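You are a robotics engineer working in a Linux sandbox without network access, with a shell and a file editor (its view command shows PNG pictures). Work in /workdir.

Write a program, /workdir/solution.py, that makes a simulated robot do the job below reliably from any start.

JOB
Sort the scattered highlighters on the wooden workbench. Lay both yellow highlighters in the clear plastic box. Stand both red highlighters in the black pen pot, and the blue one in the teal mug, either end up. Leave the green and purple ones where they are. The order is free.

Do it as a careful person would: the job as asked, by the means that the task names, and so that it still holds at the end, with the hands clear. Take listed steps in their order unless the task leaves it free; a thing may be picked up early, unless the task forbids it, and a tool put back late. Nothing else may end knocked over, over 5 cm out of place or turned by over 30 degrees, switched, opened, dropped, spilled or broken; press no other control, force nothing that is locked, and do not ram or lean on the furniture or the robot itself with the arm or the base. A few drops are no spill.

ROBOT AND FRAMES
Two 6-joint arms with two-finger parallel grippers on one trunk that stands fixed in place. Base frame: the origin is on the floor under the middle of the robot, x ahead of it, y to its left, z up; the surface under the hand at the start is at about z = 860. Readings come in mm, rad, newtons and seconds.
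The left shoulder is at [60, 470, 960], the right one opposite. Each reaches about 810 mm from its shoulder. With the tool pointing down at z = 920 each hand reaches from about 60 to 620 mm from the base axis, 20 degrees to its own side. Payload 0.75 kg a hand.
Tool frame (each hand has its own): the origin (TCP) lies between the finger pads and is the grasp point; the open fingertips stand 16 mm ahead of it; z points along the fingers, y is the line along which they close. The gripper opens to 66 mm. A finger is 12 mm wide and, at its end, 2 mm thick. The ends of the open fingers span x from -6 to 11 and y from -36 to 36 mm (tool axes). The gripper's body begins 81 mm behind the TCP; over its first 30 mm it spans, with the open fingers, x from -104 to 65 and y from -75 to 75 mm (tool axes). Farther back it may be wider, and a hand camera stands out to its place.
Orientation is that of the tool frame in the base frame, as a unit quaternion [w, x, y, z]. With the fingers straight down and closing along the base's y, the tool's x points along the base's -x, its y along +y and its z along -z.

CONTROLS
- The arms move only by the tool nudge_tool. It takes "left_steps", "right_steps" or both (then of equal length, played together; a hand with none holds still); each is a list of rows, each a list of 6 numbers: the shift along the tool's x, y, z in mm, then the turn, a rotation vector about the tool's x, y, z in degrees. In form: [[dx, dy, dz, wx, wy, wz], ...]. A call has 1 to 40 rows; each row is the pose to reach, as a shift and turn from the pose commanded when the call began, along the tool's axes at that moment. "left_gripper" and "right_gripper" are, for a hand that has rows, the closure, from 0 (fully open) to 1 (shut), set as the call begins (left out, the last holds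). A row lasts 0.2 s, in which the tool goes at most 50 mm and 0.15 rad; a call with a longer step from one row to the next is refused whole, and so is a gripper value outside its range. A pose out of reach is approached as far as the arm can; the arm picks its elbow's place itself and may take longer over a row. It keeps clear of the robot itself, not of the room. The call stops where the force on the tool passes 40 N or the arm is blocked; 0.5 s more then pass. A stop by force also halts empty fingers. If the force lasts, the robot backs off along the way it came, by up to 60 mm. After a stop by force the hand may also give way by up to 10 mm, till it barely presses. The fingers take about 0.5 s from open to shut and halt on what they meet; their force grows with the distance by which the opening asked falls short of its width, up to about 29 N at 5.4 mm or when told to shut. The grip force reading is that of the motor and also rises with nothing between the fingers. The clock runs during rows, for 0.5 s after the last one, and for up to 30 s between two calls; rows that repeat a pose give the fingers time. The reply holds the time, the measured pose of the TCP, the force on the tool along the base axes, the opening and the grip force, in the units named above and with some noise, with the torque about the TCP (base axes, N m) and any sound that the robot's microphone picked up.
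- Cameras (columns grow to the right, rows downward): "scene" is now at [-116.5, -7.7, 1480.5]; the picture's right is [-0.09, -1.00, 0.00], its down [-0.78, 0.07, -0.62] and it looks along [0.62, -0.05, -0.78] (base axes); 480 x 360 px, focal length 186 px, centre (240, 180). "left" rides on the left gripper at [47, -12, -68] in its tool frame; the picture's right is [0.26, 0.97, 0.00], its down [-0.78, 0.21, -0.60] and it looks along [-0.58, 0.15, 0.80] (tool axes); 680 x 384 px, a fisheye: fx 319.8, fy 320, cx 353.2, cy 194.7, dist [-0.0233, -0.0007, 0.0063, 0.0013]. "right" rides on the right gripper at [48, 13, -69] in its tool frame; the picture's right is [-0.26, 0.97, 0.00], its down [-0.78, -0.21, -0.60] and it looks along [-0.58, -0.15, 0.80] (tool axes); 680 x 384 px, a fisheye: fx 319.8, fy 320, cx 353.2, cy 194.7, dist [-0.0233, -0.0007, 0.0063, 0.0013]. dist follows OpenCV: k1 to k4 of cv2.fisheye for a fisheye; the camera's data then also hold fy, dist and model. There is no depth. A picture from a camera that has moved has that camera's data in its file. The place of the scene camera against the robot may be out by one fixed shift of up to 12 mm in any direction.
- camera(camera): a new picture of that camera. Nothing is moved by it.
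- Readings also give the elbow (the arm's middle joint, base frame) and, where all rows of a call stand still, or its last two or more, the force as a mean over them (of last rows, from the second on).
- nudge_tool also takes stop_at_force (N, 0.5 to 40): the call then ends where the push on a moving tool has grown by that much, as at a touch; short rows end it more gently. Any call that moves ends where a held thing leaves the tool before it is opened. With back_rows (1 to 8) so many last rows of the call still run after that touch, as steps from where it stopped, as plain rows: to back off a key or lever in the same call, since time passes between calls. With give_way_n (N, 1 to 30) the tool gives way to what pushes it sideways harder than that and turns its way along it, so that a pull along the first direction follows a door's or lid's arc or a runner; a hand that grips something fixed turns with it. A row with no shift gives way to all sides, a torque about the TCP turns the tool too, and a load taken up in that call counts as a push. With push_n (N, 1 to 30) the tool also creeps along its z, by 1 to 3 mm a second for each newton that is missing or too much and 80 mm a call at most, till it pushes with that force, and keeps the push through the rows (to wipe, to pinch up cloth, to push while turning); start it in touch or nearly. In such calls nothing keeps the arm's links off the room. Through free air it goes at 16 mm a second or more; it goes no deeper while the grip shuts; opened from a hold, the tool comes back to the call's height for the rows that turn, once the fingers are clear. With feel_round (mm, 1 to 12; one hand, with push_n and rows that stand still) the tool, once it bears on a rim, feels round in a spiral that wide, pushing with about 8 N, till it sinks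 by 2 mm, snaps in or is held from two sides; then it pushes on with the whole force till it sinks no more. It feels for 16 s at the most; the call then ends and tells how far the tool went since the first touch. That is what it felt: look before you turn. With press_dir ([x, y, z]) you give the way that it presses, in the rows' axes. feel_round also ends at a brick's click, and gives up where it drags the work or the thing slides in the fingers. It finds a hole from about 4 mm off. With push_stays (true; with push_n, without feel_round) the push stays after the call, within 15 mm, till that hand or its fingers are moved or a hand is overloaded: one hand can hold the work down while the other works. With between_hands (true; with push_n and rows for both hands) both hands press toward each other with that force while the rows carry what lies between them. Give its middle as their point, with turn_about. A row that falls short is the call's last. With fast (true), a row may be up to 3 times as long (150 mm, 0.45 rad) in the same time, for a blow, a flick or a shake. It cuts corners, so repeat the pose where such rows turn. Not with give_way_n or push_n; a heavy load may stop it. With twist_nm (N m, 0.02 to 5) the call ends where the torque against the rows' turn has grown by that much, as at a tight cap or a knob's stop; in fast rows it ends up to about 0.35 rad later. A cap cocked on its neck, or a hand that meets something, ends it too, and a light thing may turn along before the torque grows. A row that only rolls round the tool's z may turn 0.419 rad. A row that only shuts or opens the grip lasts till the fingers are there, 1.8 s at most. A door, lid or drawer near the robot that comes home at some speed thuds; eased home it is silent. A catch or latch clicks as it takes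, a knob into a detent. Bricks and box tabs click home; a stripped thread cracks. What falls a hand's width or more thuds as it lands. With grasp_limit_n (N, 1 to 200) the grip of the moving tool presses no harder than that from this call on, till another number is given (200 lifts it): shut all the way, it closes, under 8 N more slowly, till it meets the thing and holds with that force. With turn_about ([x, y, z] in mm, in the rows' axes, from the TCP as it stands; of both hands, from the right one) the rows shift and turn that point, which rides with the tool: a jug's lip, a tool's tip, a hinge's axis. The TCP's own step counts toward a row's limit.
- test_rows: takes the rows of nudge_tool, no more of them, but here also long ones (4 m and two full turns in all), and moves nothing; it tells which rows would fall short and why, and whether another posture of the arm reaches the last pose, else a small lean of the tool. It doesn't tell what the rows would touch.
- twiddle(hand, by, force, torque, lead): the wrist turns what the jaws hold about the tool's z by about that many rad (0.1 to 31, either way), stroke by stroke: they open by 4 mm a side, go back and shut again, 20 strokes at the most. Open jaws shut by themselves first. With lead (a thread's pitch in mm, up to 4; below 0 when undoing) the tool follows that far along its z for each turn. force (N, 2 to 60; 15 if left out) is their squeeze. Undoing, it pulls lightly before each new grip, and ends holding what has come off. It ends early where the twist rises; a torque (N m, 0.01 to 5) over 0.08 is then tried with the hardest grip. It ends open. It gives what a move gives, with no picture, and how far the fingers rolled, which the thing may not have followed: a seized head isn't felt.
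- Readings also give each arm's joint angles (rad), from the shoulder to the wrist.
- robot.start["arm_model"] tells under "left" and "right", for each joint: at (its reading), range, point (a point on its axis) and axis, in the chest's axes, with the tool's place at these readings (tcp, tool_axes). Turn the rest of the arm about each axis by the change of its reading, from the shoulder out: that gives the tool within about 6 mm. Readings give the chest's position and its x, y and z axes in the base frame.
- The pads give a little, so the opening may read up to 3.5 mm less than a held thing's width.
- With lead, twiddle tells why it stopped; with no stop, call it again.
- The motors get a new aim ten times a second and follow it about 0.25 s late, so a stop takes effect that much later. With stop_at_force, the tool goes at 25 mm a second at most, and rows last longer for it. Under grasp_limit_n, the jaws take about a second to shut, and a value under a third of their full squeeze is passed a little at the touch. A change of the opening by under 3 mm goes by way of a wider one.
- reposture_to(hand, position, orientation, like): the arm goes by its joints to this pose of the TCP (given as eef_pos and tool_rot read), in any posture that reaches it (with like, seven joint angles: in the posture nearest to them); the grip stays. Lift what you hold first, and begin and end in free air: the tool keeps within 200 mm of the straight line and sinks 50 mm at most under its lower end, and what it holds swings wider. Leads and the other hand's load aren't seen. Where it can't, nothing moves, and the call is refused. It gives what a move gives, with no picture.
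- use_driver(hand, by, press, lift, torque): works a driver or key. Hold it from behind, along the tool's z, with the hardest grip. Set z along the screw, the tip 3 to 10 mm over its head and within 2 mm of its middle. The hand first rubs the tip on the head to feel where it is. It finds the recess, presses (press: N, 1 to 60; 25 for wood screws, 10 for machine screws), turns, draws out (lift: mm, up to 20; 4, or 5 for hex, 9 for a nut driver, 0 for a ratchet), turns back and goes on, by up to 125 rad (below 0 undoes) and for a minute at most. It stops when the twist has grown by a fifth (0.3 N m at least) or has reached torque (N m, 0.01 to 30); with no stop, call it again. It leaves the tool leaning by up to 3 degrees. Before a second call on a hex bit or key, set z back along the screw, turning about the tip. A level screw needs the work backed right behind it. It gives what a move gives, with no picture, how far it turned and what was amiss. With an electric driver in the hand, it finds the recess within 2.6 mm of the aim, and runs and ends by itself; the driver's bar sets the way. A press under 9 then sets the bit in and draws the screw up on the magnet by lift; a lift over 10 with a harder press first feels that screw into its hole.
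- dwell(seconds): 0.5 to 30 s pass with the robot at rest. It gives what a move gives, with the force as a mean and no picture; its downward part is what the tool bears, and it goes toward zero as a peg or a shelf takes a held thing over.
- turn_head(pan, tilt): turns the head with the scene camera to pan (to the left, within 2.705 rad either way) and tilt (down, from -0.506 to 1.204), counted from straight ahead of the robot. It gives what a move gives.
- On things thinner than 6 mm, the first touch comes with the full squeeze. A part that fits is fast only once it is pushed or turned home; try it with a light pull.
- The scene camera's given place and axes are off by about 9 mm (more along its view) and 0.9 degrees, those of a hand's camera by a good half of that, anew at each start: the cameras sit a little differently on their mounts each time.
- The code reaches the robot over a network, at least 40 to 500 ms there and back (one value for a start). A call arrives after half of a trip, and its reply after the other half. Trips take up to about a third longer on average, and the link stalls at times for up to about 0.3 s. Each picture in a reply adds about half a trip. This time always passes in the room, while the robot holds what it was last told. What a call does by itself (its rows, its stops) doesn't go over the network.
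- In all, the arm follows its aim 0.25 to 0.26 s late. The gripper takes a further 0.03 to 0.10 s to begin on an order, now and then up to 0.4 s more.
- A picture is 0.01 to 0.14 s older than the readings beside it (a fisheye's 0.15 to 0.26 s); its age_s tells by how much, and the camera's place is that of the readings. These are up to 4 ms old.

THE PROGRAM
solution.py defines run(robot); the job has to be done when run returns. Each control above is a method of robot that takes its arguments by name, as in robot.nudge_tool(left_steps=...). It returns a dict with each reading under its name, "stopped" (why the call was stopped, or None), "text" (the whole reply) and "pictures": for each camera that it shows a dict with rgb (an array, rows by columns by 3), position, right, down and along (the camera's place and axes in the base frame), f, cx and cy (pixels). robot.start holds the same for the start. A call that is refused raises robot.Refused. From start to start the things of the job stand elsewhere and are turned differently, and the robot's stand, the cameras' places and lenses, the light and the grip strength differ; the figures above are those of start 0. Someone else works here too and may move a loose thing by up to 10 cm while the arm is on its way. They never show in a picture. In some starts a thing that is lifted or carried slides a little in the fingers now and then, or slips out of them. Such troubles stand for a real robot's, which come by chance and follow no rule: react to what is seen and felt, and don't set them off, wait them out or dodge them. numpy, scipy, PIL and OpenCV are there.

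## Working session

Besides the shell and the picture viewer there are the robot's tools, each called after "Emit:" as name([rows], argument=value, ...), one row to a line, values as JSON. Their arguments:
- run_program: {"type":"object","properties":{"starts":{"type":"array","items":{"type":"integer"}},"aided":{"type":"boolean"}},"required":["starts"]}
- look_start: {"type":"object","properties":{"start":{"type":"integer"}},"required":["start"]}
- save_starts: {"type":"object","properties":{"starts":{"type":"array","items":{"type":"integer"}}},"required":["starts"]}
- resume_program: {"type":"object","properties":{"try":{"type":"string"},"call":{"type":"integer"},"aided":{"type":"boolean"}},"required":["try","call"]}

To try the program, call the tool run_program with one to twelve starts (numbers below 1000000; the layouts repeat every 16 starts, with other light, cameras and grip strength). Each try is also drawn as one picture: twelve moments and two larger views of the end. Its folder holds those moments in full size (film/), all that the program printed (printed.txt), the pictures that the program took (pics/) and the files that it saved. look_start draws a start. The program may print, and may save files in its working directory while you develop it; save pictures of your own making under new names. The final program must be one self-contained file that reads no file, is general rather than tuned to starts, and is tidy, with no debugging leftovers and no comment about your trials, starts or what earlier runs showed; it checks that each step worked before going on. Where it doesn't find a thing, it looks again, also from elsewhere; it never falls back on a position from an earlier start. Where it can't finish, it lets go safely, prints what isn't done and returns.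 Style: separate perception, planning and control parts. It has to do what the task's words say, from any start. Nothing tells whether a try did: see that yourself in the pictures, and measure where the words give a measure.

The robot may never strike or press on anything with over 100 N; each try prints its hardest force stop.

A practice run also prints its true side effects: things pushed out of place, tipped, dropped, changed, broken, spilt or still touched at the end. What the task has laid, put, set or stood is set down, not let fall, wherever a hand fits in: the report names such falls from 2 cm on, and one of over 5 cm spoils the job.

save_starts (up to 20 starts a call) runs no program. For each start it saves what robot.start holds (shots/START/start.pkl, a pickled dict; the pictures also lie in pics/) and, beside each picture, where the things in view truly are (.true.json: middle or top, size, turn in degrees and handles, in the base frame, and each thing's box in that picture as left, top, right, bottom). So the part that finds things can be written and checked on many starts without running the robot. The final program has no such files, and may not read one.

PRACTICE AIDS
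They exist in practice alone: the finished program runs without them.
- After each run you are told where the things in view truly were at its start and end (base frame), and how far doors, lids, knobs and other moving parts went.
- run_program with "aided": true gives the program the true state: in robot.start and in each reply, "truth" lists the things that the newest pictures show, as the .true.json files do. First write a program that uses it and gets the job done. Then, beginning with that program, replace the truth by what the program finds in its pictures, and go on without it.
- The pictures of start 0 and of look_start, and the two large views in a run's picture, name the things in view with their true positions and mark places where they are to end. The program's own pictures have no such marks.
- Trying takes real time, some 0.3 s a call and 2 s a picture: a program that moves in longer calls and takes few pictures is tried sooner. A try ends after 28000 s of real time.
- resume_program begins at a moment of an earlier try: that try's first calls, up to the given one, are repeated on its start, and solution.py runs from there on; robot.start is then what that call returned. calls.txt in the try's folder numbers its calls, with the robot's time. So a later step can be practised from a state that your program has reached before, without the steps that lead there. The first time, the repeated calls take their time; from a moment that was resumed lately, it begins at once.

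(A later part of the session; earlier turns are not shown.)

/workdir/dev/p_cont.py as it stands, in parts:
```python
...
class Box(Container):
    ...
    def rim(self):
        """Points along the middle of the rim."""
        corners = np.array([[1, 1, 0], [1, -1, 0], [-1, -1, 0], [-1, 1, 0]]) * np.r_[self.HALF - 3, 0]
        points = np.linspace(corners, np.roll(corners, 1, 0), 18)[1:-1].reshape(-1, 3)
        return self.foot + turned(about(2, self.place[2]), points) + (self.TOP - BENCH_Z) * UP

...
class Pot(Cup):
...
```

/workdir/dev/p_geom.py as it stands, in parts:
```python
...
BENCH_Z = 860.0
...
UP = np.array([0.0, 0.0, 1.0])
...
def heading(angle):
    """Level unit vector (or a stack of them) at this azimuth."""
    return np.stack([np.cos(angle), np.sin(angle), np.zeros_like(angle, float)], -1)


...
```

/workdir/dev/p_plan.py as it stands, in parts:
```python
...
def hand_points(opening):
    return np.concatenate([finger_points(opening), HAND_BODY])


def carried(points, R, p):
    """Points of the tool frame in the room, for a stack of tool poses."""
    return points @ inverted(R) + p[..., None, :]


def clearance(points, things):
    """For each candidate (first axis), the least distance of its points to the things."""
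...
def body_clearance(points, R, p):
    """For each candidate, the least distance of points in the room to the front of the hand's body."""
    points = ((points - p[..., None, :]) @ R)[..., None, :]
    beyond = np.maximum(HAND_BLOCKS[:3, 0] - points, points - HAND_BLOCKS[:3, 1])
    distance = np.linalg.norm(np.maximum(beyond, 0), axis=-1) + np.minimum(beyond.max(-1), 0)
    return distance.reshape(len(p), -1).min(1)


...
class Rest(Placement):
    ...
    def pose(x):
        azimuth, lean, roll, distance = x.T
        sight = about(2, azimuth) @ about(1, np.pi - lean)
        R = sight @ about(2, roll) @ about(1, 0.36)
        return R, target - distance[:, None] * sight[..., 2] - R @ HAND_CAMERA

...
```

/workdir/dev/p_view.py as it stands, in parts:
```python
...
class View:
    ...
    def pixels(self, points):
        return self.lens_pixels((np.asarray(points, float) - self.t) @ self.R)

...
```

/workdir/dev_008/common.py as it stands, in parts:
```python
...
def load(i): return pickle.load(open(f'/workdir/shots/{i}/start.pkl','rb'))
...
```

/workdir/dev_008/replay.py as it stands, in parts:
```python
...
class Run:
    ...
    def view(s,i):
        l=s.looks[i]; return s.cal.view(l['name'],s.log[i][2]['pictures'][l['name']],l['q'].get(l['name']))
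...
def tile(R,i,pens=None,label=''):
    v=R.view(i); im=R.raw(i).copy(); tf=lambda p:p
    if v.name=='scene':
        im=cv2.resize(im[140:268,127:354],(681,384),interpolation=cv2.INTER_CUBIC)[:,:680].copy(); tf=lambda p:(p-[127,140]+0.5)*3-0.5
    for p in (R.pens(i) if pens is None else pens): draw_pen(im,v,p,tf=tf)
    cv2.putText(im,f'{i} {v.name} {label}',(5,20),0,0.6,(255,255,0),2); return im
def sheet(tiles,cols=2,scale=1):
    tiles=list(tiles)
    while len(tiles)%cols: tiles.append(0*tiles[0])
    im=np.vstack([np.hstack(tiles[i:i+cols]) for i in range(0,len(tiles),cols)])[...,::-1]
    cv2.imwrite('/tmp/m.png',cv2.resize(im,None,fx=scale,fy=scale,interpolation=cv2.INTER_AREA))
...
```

```bash
cd /workdir/dev; cat t_stall.py; cat > t_rail.py <<'E'
from replay import *
from p_plan import *
R=Run('017_start0')
for i in (177,179):
    l=R.looks[i]; T,p=R.models['left'].pose(l['q']['left'])
    pot=Pot(); pot.place=l['places'][1]
    ring=pot.foot+39*heading(np.radians(np.arange(0,360,5)))+(pot.TOP-BENCH_Z)*UP
    print(i,pot.place,p,body_clearance(ring,T[None,None],p[None,None]),clearance(carried(hand_points(38),T,p)[None],[pot]))
    loc=(ring-p)@T; k=np.argsort(np.linalg.norm(loc-[0,-75,-76],axis=1)*0+np.abs(loc[:,1]))[:3]; print(loc[k].round())
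    for dz in (0,-18): print(dz,body_clearance(ring,T[None,None],p[None,None]+dz*UP),clearance(carried(hand_points(38),T,p+dz*UP)[None],[pot]))
E
python t_rail.py; python replay.py 017_start1 144 145 148 149
```

```text
from replay import *
from p_plan import *
import re
np.set_printoptions(precision=0,suppress=True,linewidth=200)
for run in sys.argv[1:]:
    o=pickle.load(open(f'/workdir/runs/{run}/looks.pkl','rb')); s=int(run.split('start')[1])
    import common as C
    start=pickle.load(open(f'/workdir/runs/{run}/log.pkl','rb'))[0]
    L=open(f'/workdir/runs/{run}/notes.txt').read().split('\n')
    for n,l in enumerate(L):
        if l.startswith('place'): kind=l
        if l.startswith('  down') and 'Lay' in kind:
            i=int(L[n+1].split()[1]); k=o['looks'][i]; side=k['name']; M=ArmModel(start,side); M.error=o['errors'][side]
            R,p=M.pose(k['q'][side]); B=Box(); B.place=k['places'][0]
            rim=np.array([[x,y] for x in np.linspace(-87,87,175) for y in np.linspace(-66,66,133)]); ob=B.beyond_rim(*rim.T); rim=rim[(ob<0)&(ob>-7)]
            rim=B.foot+np.c_[rim,np.full(len(rim),66)]@about(2,B.place[2]).T; T=(rim-p)@R
            out=[]
            for nm,lo,hi in (('rail',[-27,-75,-110],[27,75,-81]),('cam',[42,-22,-85],[65,22,-64]),('cam2',[-106,-22,-135],[-45,22,-86]),('fing',[-29,-29,-72],[29,29,-50])):
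                e=np.maximum(np.array(lo)-T,T-np.array(hi)); d=np.linalg.norm(np.maximum(e,0),axis=1)+np.minimum(e.max(1),0)
                out.append(f'{nm} {d.min():3.0f} {str(T[d.argmin()]):18s}')
            print(run[9:].ljust(2),side[0],l.split()[-1].ljust(6),*out)
177 [586.  257.5   0. ] [481.63811552 216.82638653 903.52596208] [4.36791563] [10.03379123]
[[-20. -62. -68.]
 [-17. -62. -67.]
 [-23. -62. -70.]]
0 [4.36791563] [10.03379123]
-18 [-10.63667566] [7.20943157]
179 [586.  257.5   0. ] [488.43291859 214.35238747 894.62640755] [-2.44443714] [6.4954587]
[[-18. -56. -76.]
 [-15. -56. -75.]
 [-22. -56. -77.]]
0 [-2.44443714] [6.4954587]
-18 [-16.5675981] [6.4954587]
```

View /tmp/m.png

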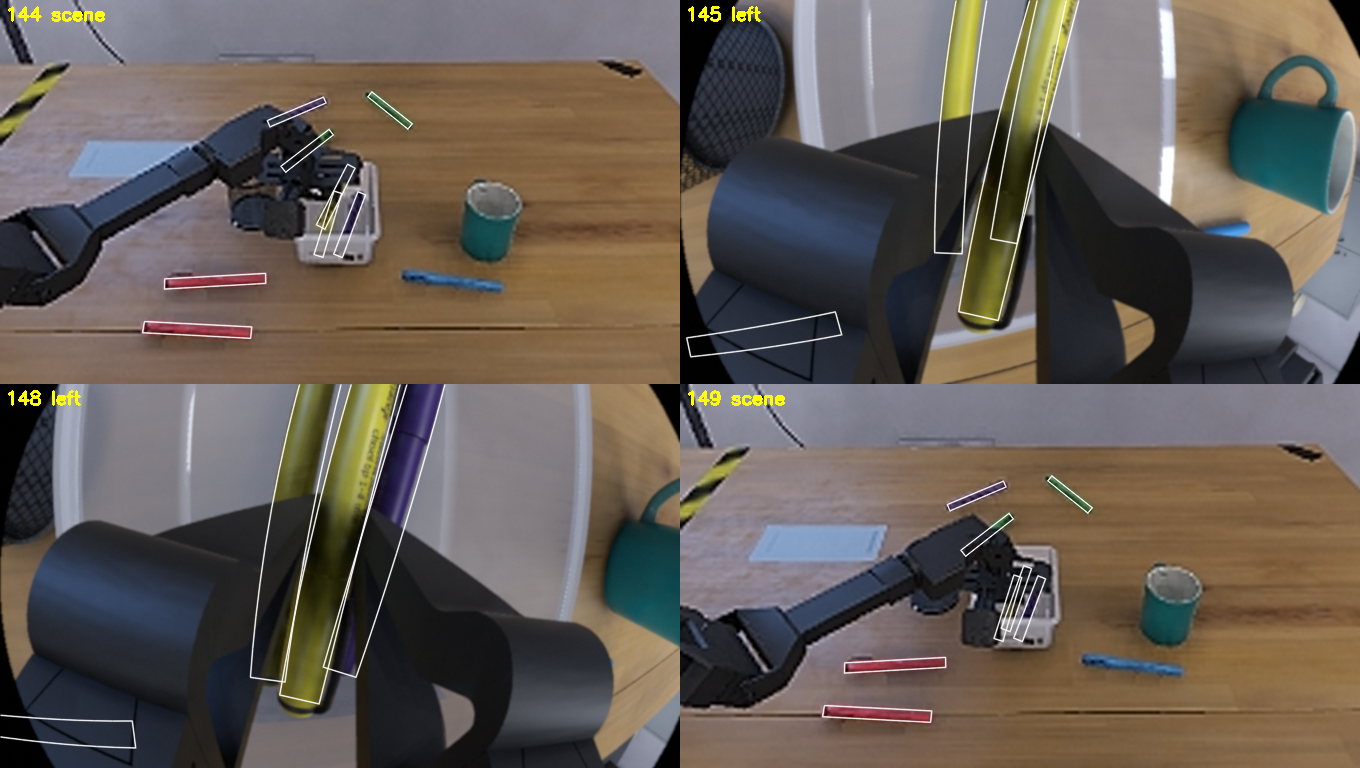

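```bash
cd /workdir/dev; python t_stall.py 017_start0 017_start1 017_start2 017_start7; sed -n 1,60p p_calib.py; cat ed.py t_plan.py
```

```text
0  l 0.54]  rail  14 [-33. -35. -69.]   cam  44 [ 17. -44. -35.]   cam2  21 [-35. -26. -68.]   fing  -1 [-28.  27. -53.]  
0  l 0.46]  rail  10 [-29. -40. -71.]   cam  32 [ 30. -44. -44.]   cam2  20 [-35. -28. -70.]   fing   2 [-30. -30. -68.]  
1  l 1.11]  rail  15 [-30.  75. -66.]   cam  47 [ 19. -49. -32.]   cam2  17 [-49. -22. -69.]   fing   5 [-34.  30. -65.]  
1  l 19.55] rail  32 [-39. -47. -51.]   cam  55 [ 19. -55. -27.]   cam2  29 [-60. -28. -58.]   fing  15 [-33. -44. -48.]  
2  r 0.05]  rail  18 [ 29. -79. -63.]   cam  11 [ 41. -24. -54.]   cam2  56 [-125.  -33.  -34.] fing   6 [ 35.  -6. -49.]  
2  r -0.14] rail  26 [ 32.  78. -56.]   cam  11 [ 44.  23. -53.]   cam2  57 [-37. -39. -33.]   fing   8 [ 36. -28. -47.]  
7  r -0.34] rail  17 [-33. -53. -65.]   cam  36 [ 33. -47. -39.]   cam2  19 [-44. -24. -67.]   fing  11 [-39. -30. -65.]  
from p_view import *
# ----------------------------------------------------------------------------
# Perception: calibration of arms and cameras on the lying highlighters
# ----------------------------------------------------------------------------
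FINGERTIP_CORNERS = np.array([[7.7, -33.8, 16.0], [7.7, 33.8, 16.0]])  # tool frame, fully open


class Pen:
    """A highlighter (or a stack of candidates for one), given by its middle and its axis."""

    def __init__(self, colour, middle, axis):
        self.colour, self.middle, self.axis = colour, np.array(middle, float), unit(axis)
        self.tries = 0  # at picking it up

    @classmethod
    def lying(cls, colour, x, y, azimuth):
        return cls(colour, [x, y, PEN_Z], heading(azimuth))

    @property
    def place(self):
        return np.r_[self.middle[:2], np.arctan2(self.axis[1], self.axis[0])]

    def __getitem__(self, index):
        return Pen(self.colour, self.middle[index], self.axis[index])

    def points(self, along):
        """Points on the axis at these distances from the middle."""
        return self.middle[..., None, :] + np.asarray(along)[:, None] * self.axis[..., None, :]

    def moved(self, R, p):
        return Pen(self.colour, p + turned(R, self.middle), turned(R, self.axis))

    def distance(self, points):
        """Signed distance to the surface."""
        points, reach = points - self.middle, PEN_LENGTH / 2 - PEN_RADIUS
        nearest = np.clip(points @ self.axis, -reach, reach)[..., None] * self.axis
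        return np.linalg.norm(points - nearest, axis=-1) - PEN_RADIUS

    def offset(self, other):
        """How far the ends of two highlighters lie apart, whichever way round."""
        shift, axis = other.middle - self.middle, other.axis * np.sign(other.axis @ self.axis)
        swing = (axis - self.axis) * PEN_LENGTH / 2
        return max(np.linalg.norm(shift + swing), np.linalg.norm(shift - swing))


def whole_pens(view):
    """The lying highlighters that a view shows from end to end."""
    pens = []
    for streak in find_streaks(view):
        a, b = view.on_level(streak.rays, PEN_Z)
        if streak.free.all() and abs(np.linalg.norm(b - a) - PEN_LENGTH) < 14:
            pens.append(Pen(streak.colour, (a + b) / 2, b - a))
    return pens


def sighting_error(R, t, rays, free, places):
    """Angles (as vectors) by which rays to streak ends miss highlighters lying at `places`."""
    rays = turned(R, rays)
    axis = heading(places[..., 2])
    middle = places * [1, 1, 0] + PEN_Z * UP
def sub(f,a,b):
    s=open(f).read(); assert s.count(a)==1,(f,a,s.count(a)); open(f,'w').write(s.replace(a,b))
def between(f,a,b,new):
    s=open(f).read(); i=s.index(a); j=s.index(b,i) if b else len(s); open(f,'w').write(s[:i]+new+s[j:])
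from logs import *
from p_plan import *
import time,sys,os
def world(s):
    T=C.truth(s); Ks=[]
    for K in (Box(),Pot(),Mug()):
        t=[t for t in T if t['name']==K.NAME][0]; K.place=np.r_[t['centre'][:2],np.radians(t['yaw']+90)]
        if K.NAME=='mug': K.place[:2]-=19*heading(np.radians(t['yaw']))[:2]; K.handle=np.radians([t['yaw']])
        Ks.append(K)
    t=[t for t in T if t['name']=='highlighter' and t['centre'][2]>869][0]; u=heading(np.radians(t['yaw']+90))
    Ks[0].contents=[Pen('purple',np.array(t['centre'])+7.75*u,u)]
    return Ks,[Pen.lying(c,*p) for c,p in tpens(T)]
np.set_printoptions(precision=2)
if __name__=='__main__':
  for s in map(int,sys.argv[1:]):
    st=C.load(s); M={k:ArmModel(st,k) for k in SIDES}; Ks,pens=world(s)
    for pen in [p for p in pens if p.colour=='yellow'][::-1] if os.environ.get('Y') else list(pens):
        K=Ks[['yellow','red','blue'].index(pen.colour)]; ob=Ks+pens+sum((k.contents for k in Ks),[]); t=time.time()
        pick=Pick(pen,ob); ob=pick.obstacles
        place=Lay(K,ob,len(K.contents)==1) if pen.colour=='yellow' else Stand(K,ob,pen.colour=='red' and not K.contents)
        R={k:plan_transfer(M[k],pick,place) for k in SIDES}; k=min(R,key=lambda k:R[k][0]); c,x=R[k]
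        c2,y=plan_place(M[k],place,pick.hold(x)[0]); p=place.pen(y)[0,-1]; p.colour=pen.colour
        if pen.colour=='yellow' and y[0,5]<12: p.middle[2]=871
        K.contents.append(p); pens.remove(pen)
        print(s,pen.colour[0],k[0],[round(float(r[0])) for r in R.values()],'%.1f'%c2,np.sign(x[0,:2]).astype(int),x[0,2:],y[0],'t%.1f'%(time.time()-t),flush=True)
```

```bash
cd /workdir/dev; awk '/plan yellow \[358/,/plan red/' ../runs/017_start0/notes.txt | grep -vE "pen pot|mug|patch" | cut -c1-140 | head -50
```

```text
plan yellow [358.45, -21.11, 1.67] left 13.69 [[-0.95, 0.82, 0.46, 26.22, -0.01]]
  pic 101 scene
    plastic box True 0.58 0.58 1.0 0.72
  pic 102 left
  pen 0.93 [-0.88, 1.58, 0.0] 1.94
  pic 104 scene
    plastic box True 0.66 0.66 1.0 0.72
  pic 105 left
  pen 0.82 [-0.21, 0.4, 0.0] 0.55
    touch [1.63, -0.81, -1.14] 875.31 8.2
    touch [1.49, -0.95, 1.58] 875.03 0.8
    touch [1.0, -1.46, 4.5] 874.95 10.6
    eased 0.58 -4.5
  grip [1.31, -1.37, -1.43] 15.1 [22.81, 1.26, 21.3] [-0.9, 0.0, -0.44] [[23.51, 0.0, 23.24]]
place Lay 17.21 [[0.93, 0.02, -5.03, -0.15, -0.34, 11.44, -0.16, -0.21]]
  pic 116 scene
    plastic box True 0.41 0.41 1.5 0.72
  pic 117 left
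  held 15.1 0.58 [3.39, 0.0, -1.37] [-0.01, 0.0, 0.03] 5.63
  sight True
  pic 119 scene
    plastic box True 0.36 0.36 2.31 0.72
  pic 120 left
  held 15.1 0.46 [-0.72, 0.0, 0.29] [0.0, 0.0, -0.01] 1.3
    touch [-0.8, -0.87, 1.29] 907.55 5.4
    touch [0.27, -0.83, 0.31] 902.65 4.8
    touch [-0.38, -0.69, 1.85] 900.31 -0.5
    touch [-0.82, 0.29, -0.11] 894.55 -2.2
    touch [-0.61, 0.49, 0.46] 891.39 -2.4
  down [-0.61, 0.49, 0.46]
  pic 127 left
  pic 128 scene
  pic 134 right
  pic 136 scene
    plastic box False 0.21 0.67 16.78 0.72
    MOVED plastic box [593.0, 8.0, 3.02]
contents plastic box [('purple', [592.0, -10.0, 874.0], [-0.96, 0.28, 0.0]), ('yellow', [594.0, 21.0, 874.0], [-0.96, 0.27, 0.0])]
  pic 138 left
  pic 140 scene
    plastic box False 0.67 0.67 0.0 0.72
    in plastic box purple 0.77
    in plastic box yellow 0.98
    in plastic box yellow 0.98
contents plastic box [('purple', [587.0, -21.0, 874.0], [-0.98, 0.22, 0.0]), ('yellow', [596.0, 26.0, 874.0], [-0.95, 0.32, 0.0]), ('yellow'
  pic 141 scene
    plastic box False 0.67 0.67 1.0 0.72
plan red [481.32, 169.36, 1.63] left 3.37 [[0.41, 0.78, 0.06, 46.52, -0.04]]
```

```bash
cd /workdir/dev; cat > t_box.py <<'E'
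from replay import *
from p_plan import *
R=Run(sys.argv[1]); ts=[]
for i in map(int,sys.argv[2:]):
    im=tile(R,i); v=R.view(i); B=Box(); B.place=R.looks[i]['places'][0]
    tf=(lambda p:(p-[127,140]+0.5)*3-0.5) if v.name=='scene' else (lambda p:p)
    for px in tf(v.pixels(B.rim())): cv2.circle(im,px.round().astype(int).tolist(),1,(255,0,255),-1)
    ts.append(im); print(i,B.place)
sheet(ts,2 if len(ts)<5 else 3,1 if len(ts)<5 else 0.7)
E
python t_box.py 017_start0 120 127 128 136
```

```text
120 [ 5.92000000e+02 -3.50000000e+00 -5.23598776e-02]
127 [ 5.92000000e+02 -3.50000000e+00 -5.23598776e-02]
128 [ 5.92000000e+02 -3.50000000e+00 -5.23598776e-02]
136 [ 5.92000000e+02 -3.50000000e+00 -5.23598776e-02]
```

View /tmp/m.png

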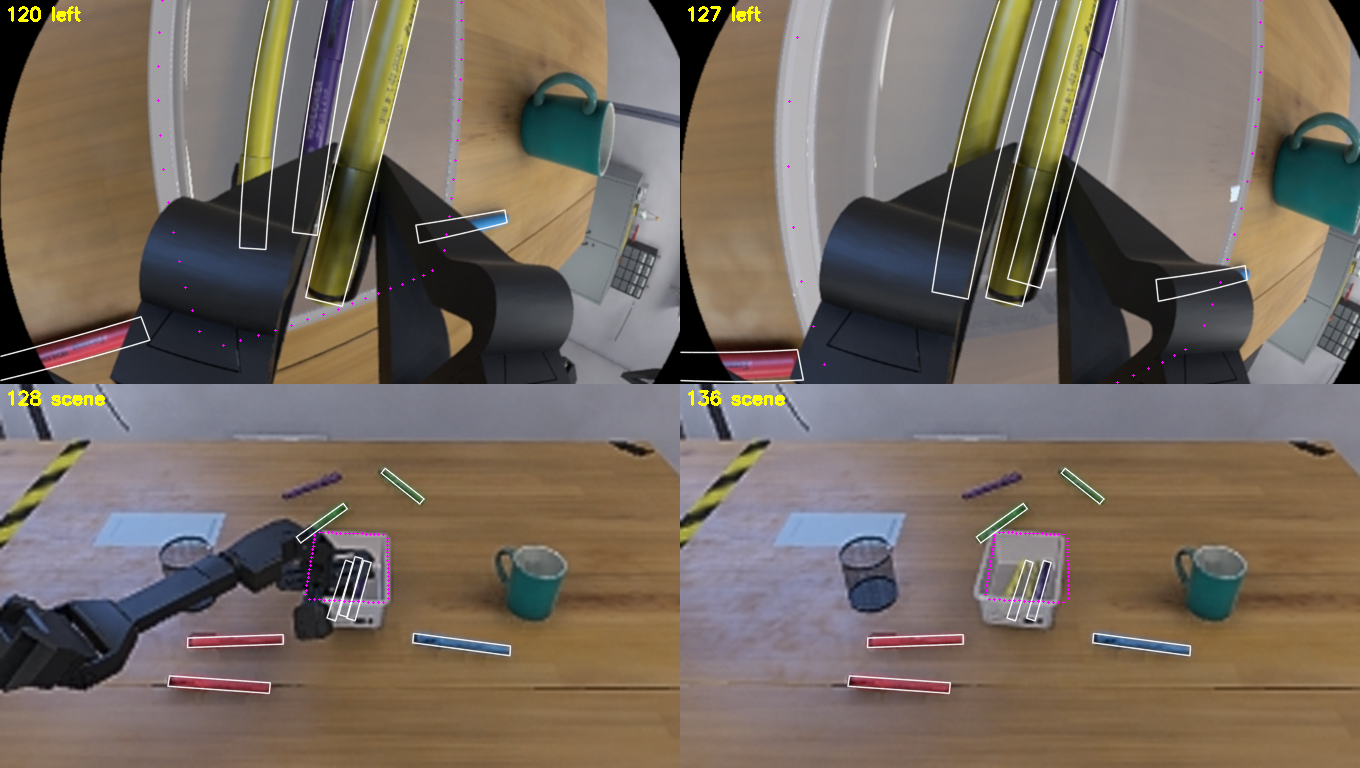

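```bash
cd /workdir/dev; cat x_push.py; sed -n 125,137p ../runs/017_start0/calls.txt | cut -c1-200; python - <<'E'
import pickle,numpy as np
np.set_printoptions(precision=1,suppress=True,linewidth=200)
s,log=pickle.load(open('/workdir/runs/017_start0/log.pkl','rb'))
for i in range(126,133):
    n,k,r=log[i]; print(i,n,{a:(np.array(b).shape if 'steps' in a else b) for a,b in k.items()},r['left_eef_pos'],r['left_ft_force'],r['left_gripper_width'])
print(np.array(log[130][1]['left_steps']))
E
```

```text
import pickle,sys,numpy as np
from scipy.spatial.transform import Rotation as Ro
run=sys.argv[1]; a,b=int(sys.argv[2]),int(sys.argv[3])
start,log=pickle.load(open(f'/workdir/runs/{run}/log.pkl','rb'))
calls=[]
for i in range(a,b):
    n,k,r=log[i]
    if n!='nudge_tool': continue
    key=[x for x in k if x.endswith('steps')][0]; rows=np.array(k[key]); print(i,len(rows),{x:k[x] for x in k if x!=key})
    R0,p0=np.eye(3),np.zeros(3); step=4 if len(rows)>5 else 9
    for j in range(0,len(rows),step):
        part=rows[j:j+step]; R=Ro.from_rotvec(np.radians(part[:,3:])).as_matrix()
        new=np.c_[(part[:,:3]-p0)@R0,np.degrees(Ro.from_matrix(R0.T@R).as_rotvec())]; R0,p0=R[-1],part[-1,:3]
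        calls.append((i,{**k,key:new.tolist()}))
open('/workdir/solution.py','w').write(f'''CALLS={calls!r}
def run(robot):
    for i,k in CALLS:
        r=robot.nudge_tool(**k); s=[x for x in k if x.endswith('steps')][0][:-6]
        t=robot.camera(camera=s)['truth']
        print(i,r[s+'_eef_pos'],r[s+'_ft_force'],r[s+'_gripper_width'],[(x['centre'],x['yaw']) for x in t if 'box' in x['name']])
''')
125 253.6 s nudge_tool
126 254.5 s nudge_tool
127 255.5 s nudge_tool
128 255.6 s camera
129 255.7 s camera
130 257.9 s nudge_tool
131 260.1 s nudge_tool
132 261.9 s nudge_tool
133 270.3 s nudge_tool
134 275.6 s nudge_tool
135 275.6 s camera
136 280.9 s nudge_tool
137 281.0 s camera
126 nudge_tool {'left_steps': (2, 6)} [559.1, 3.5, 888.6] [-25.2, 24.3, -2.4] 15.1Traceback (most recent call last):
  File "<stdin>", line 5, in <module>
KeyError: 'left_eef_pos'
```

```bash
cd /workdir/dev; python x_push.py 017_start0 129 133; sed -i 's/step=4 if/step=2 if/' x_push.py; python x_push.py 017_start0 129 132
```

```text
129 4 {'left_gripper': 0.6499999999999999}
130 8 {}
131 6 {}
132 34 {'left_gripper': 0.0}
129 4 {'left_gripper': 0.6499999999999999}
130 8 {}
131 6 {}
```

Emit:
resume_program(try="017_start0", call=129, aided=true)

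```text
start 0: the program ran to its end; ended at 266 s after 16 calls; force stops 0; side effects: none; picture: runs/018_start0/film.png
truly, at the start (base frame, mm): highlighter middle [426.0, -16.0, 867.0], turned 5.0 degrees; plastic box middle [588.0, -6.0, 893.0], turned -90.0 degrees; highlighter middle [353.0, -26.0, 867.0], turned 5.0 degrees; highlighter middle [394.0, 174.0, 867.0], turned -5.0 degrees; pen pot middle [579.0, 260.0, 909.0], turned 163.0 degrees; highlighter middle [475.0, 164.0, 867.0], turned 5.0 degrees; highlighter middle [470.0, -176.0, 867.0], turned -10.0 degrees; mug middle [575.0, -285.0, 907.0], turned 39.0 degrees; highlighter cap middle [346.0, 29.0, 870.0], turned 5.0 degrees; highlighter cap middle [423.0, 40.0, 870.0], turned 5.0 degrees; highlighter cap middle [397.0, 230.0, 870.0], turned -5.0 degrees; highlighter cap middle [477.0, -121.0, 870.0], turned -10.0 degrees; highlighter cap middle [473.0, 220.0, 870.0], turned 5.0 degrees; highlighter middle [581.0, -19.0, 871.0], turned -102.0 degrees
truly, at the end (base frame, mm): highlighter middle [598.0, 26.0, 871.0], turned -108.0 degrees; plastic box middle [588.0, 11.0, 893.0], turned -97.0 degrees; highlighter middle [595.0, -5.0, 871.0], turned 79.0 degrees; highlighter middle [394.0, 174.0, 867.0], turned -5.0 degrees; pen pot middle [579.0, 260.0, 909.0], turned 163.0 degrees; highlighter middle [475.0, 164.0, 867.0], turned 5.0 degrees; highlighter middle [470.0, -176.0, 867.0], turned -10.0 degrees; mug middle [575.0, -285.0, 907.0], turned 39.0 degrees; highlighter cap middle [540.0, 3.0, 874.0], turned 79.0 degrees; highlighter middle [576.0, -18.0, 871.0], turned -102.0 degrees; highlighter cap middle [545.0, 44.0, 871.0], turned -108.0 degrees;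 highlighter cap middle [630.0, -30.0, 875.0], turned -102.0 degrees; highlighter cap middle [477.0, -121.0, 870.0], turned -10.0 degrees; highlighter middle [777.0, 54.0, 867.0], turned -128.0 degrees; highlighter cap middle [473.0, 220.0, 870.0], turned 5.0 degrees; highlighter cap middle [397.0, 230.0, 870.0], turned -5.0 degrees
129 [558.9, 4.4, 886.9] [-16.4, 16.0, -4.0] 22.7 [([588.0, 11.0, 893.0], -97.0)]
130 [557.8, 4.9, 892.8] [28.3, -25.9, -0.7] 22.7 [([588.0, 11.0, 893.0], -97.0)]
130 [559.4, 6.4, 914.5] [11.0, -10.8, -4.4] 22.7 [([588.0, 11.0, 893.0], -97.0)]
130 [559.7, 9.3, 933.8] [-2.4, 1.0, -8.9] 22.7 [([588.0, 11.0, 893.0], -97.0)]
130 [560.2, 10.2, 943.8] [3.8, -3.9, -7.0] 22.7 [([588.0, 11.0, 893.0], -97.0)]
131 [561.2, 11.9, 953.3] [-20.0, 16.0, -6.5] 22.7 [([588.0, 11.0, 893.0], -97.0)]
131 [562.2, 11.3, 981.2] [-26.4, 20.1, -6.6] 22.7 [([588.0, 11.0, 893.0], -97.0)]
131 [562.6, 11.0, 992.2] [-24.8, 19.2, -7.5] 22.7 [([588.0, 11.0, 893.0], -97.0)]
```

```bash
cd /workdir; cat > solution.py <<'E'
def run(robot):
    def show(tag):
        t=robot.camera(camera='left')['truth']
        print(tag,[(x['name'][:3],x['centre'],x['yaw']) for x in t if 'box' in x['name'] or (x['name']=='highlighter' and 540<x['centre'][0]<640 and abs(x['centre'][1])<60)])
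    show('before')
    for w in (11,14.5,18,21.5,25):
        r=robot.nudge_tool(left_steps=[[0]*6]*4,left_gripper=1-w/66)
        show((w,r['left_gripper_width'],r['left_finger_force'],r['left_eef_pos']))
E
```

```text
(no output)
```

Emit:
resume_program(try="017_start0", call=129, aided=true)

```text
start 0: the program ran to its end; ended at 266 s after 11 calls; force stops 0; side effects: none; picture: runs/019_start0/film.png
truly, at the start (base frame, mm): highlighter middle [426.0, -16.0, 867.0], turned 5.0 degrees; plastic box middle [588.0, -6.0, 893.0], turned -90.0 degrees; highlighter middle [353.0, -26.0, 867.0], turned 5.0 degrees; highlighter middle [394.0, 174.0, 867.0], turned -5.0 degrees; pen pot middle [579.0, 260.0, 909.0], turned 163.0 degrees; highlighter middle [475.0, 164.0, 867.0], turned 5.0 degrees; highlighter middle [470.0, -176.0, 867.0], turned -10.0 degrees; mug middle [575.0, -285.0, 907.0], turned 39.0 degrees; highlighter cap middle [346.0, 29.0, 870.0], turned 5.0 degrees; highlighter cap middle [423.0, 40.0, 870.0], turned 5.0 degrees; highlighter cap middle [397.0, 230.0, 870.0], turned -5.0 degrees; highlighter cap middle [477.0, -121.0, 870.0], turned -10.0 degrees; highlighter cap middle [473.0, 220.0, 870.0], turned 5.0 degrees; highlighter middle [581.0, -19.0, 871.0], turned -102.0 degrees
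truly, at the end (base frame, mm): highlighter middle [597.0, 24.0, 871.0], turned -109.0 degrees; plastic box middle [588.0, 11.0, 893.0], turned -95.0 degrees; highlighter middle [595.0, -8.0, 871.0], turned 79.0 degrees; highlighter middle [394.0, 174.0, 867.0], turned -5.0 degrees; pen pot middle [579.0, 260.0, 909.0], turned 163.0 degrees; highlighter middle [475.0, 164.0, 867.0], turned 5.0 degrees; highlighter middle [470.0, -176.0, 867.0], turned -10.0 degrees; mug middle [575.0, -285.0, 907.0], turned 39.0 degrees; highlighter cap middle [541.0, 0.0, 874.0], turned 79.0 degrees; highlighter middle [575.0, -25.0, 871.0], turned -98.0 degrees; highlighter cap middle [544.0, 42.0, 871.0], turned -109.0 degrees; highlighter cap middle [630.0, -36.0, 873.0], turned -98.0 degrees; highlighter cap middle [477.0, -121.0, 870.0], turned -10.0 degrees; highlighter cap middle [473.0, 220.0, 870.0], turned 5.0 degrees; highlighter cap middle [397.0, 230.0, 870.0], turned -5.0 degrees; highlighter middle [912.0, -118.0, 867.0], turned -57.0 degrees
before [('hig', [594.0, 12.0, 871.0], -103.0), ('pla', [586.0, 0.0, 893.0], -93.0), ('hig', [596.0, -6.0, 884.0], 78.0), ('hig', [578.0, -16.0, 871.0], -104.0)]
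(11, 14.9, 18.0, [558.7, 4.5, 886.1]) [('hig', [594.0, 13.0, 871.0], -104.0), ('pla', [585.0, 1.0, 893.0], -94.0), ('hig', [595.0, -6.0, 881.0], 78.0), ('hig', [577.0, -15.0, 871.0], -104.0)]
(14.5, 15.3, 4.4, [558.0, 4.2, 885.3]) [('hig', [593.0, 12.0, 871.0], -106.0), ('pla', [585.0, 1.0, 893.0], -94.0), ('hig', [595.0, -6.0, 881.0], 78.0), ('hig', [576.0, -16.0, 871.0], -104.0)]
(18, 18.1, 0.0, [557.2, 4.6, 885.6]) [('hig', [597.0, 24.0, 871.0], -109.0), ('pla', [588.0, 11.0, 893.0], -95.0), ('hig', [595.0, -8.0, 871.0], 79.0), ('hig', [575.0, -24.0, 871.0], -98.0)]
(21.5, 20.9, 0.0, [556.9, 4.5, 885.1]) [('hig', [597.0, 24.0, 871.0], -109.0), ('pla', [588.0, 11.0, 893.0], -95.0), ('hig', [595.0, -8.0, 871.0], 79.0), ('hig', [575.0, -24.0, 871.0], -98.0)]
(25, 25.0, 0.1, [556.5, 4.9, 884.6]) [('hig', [597.0, 24.0, 871.0], -109.0), ('pla', [588.0, 11.0, 893.0], -95.0), ('hig', [595.0, -8.0, 871.0], 79.0), ('hig', [575.0, -25.0, 871.0], -98.0)]
```

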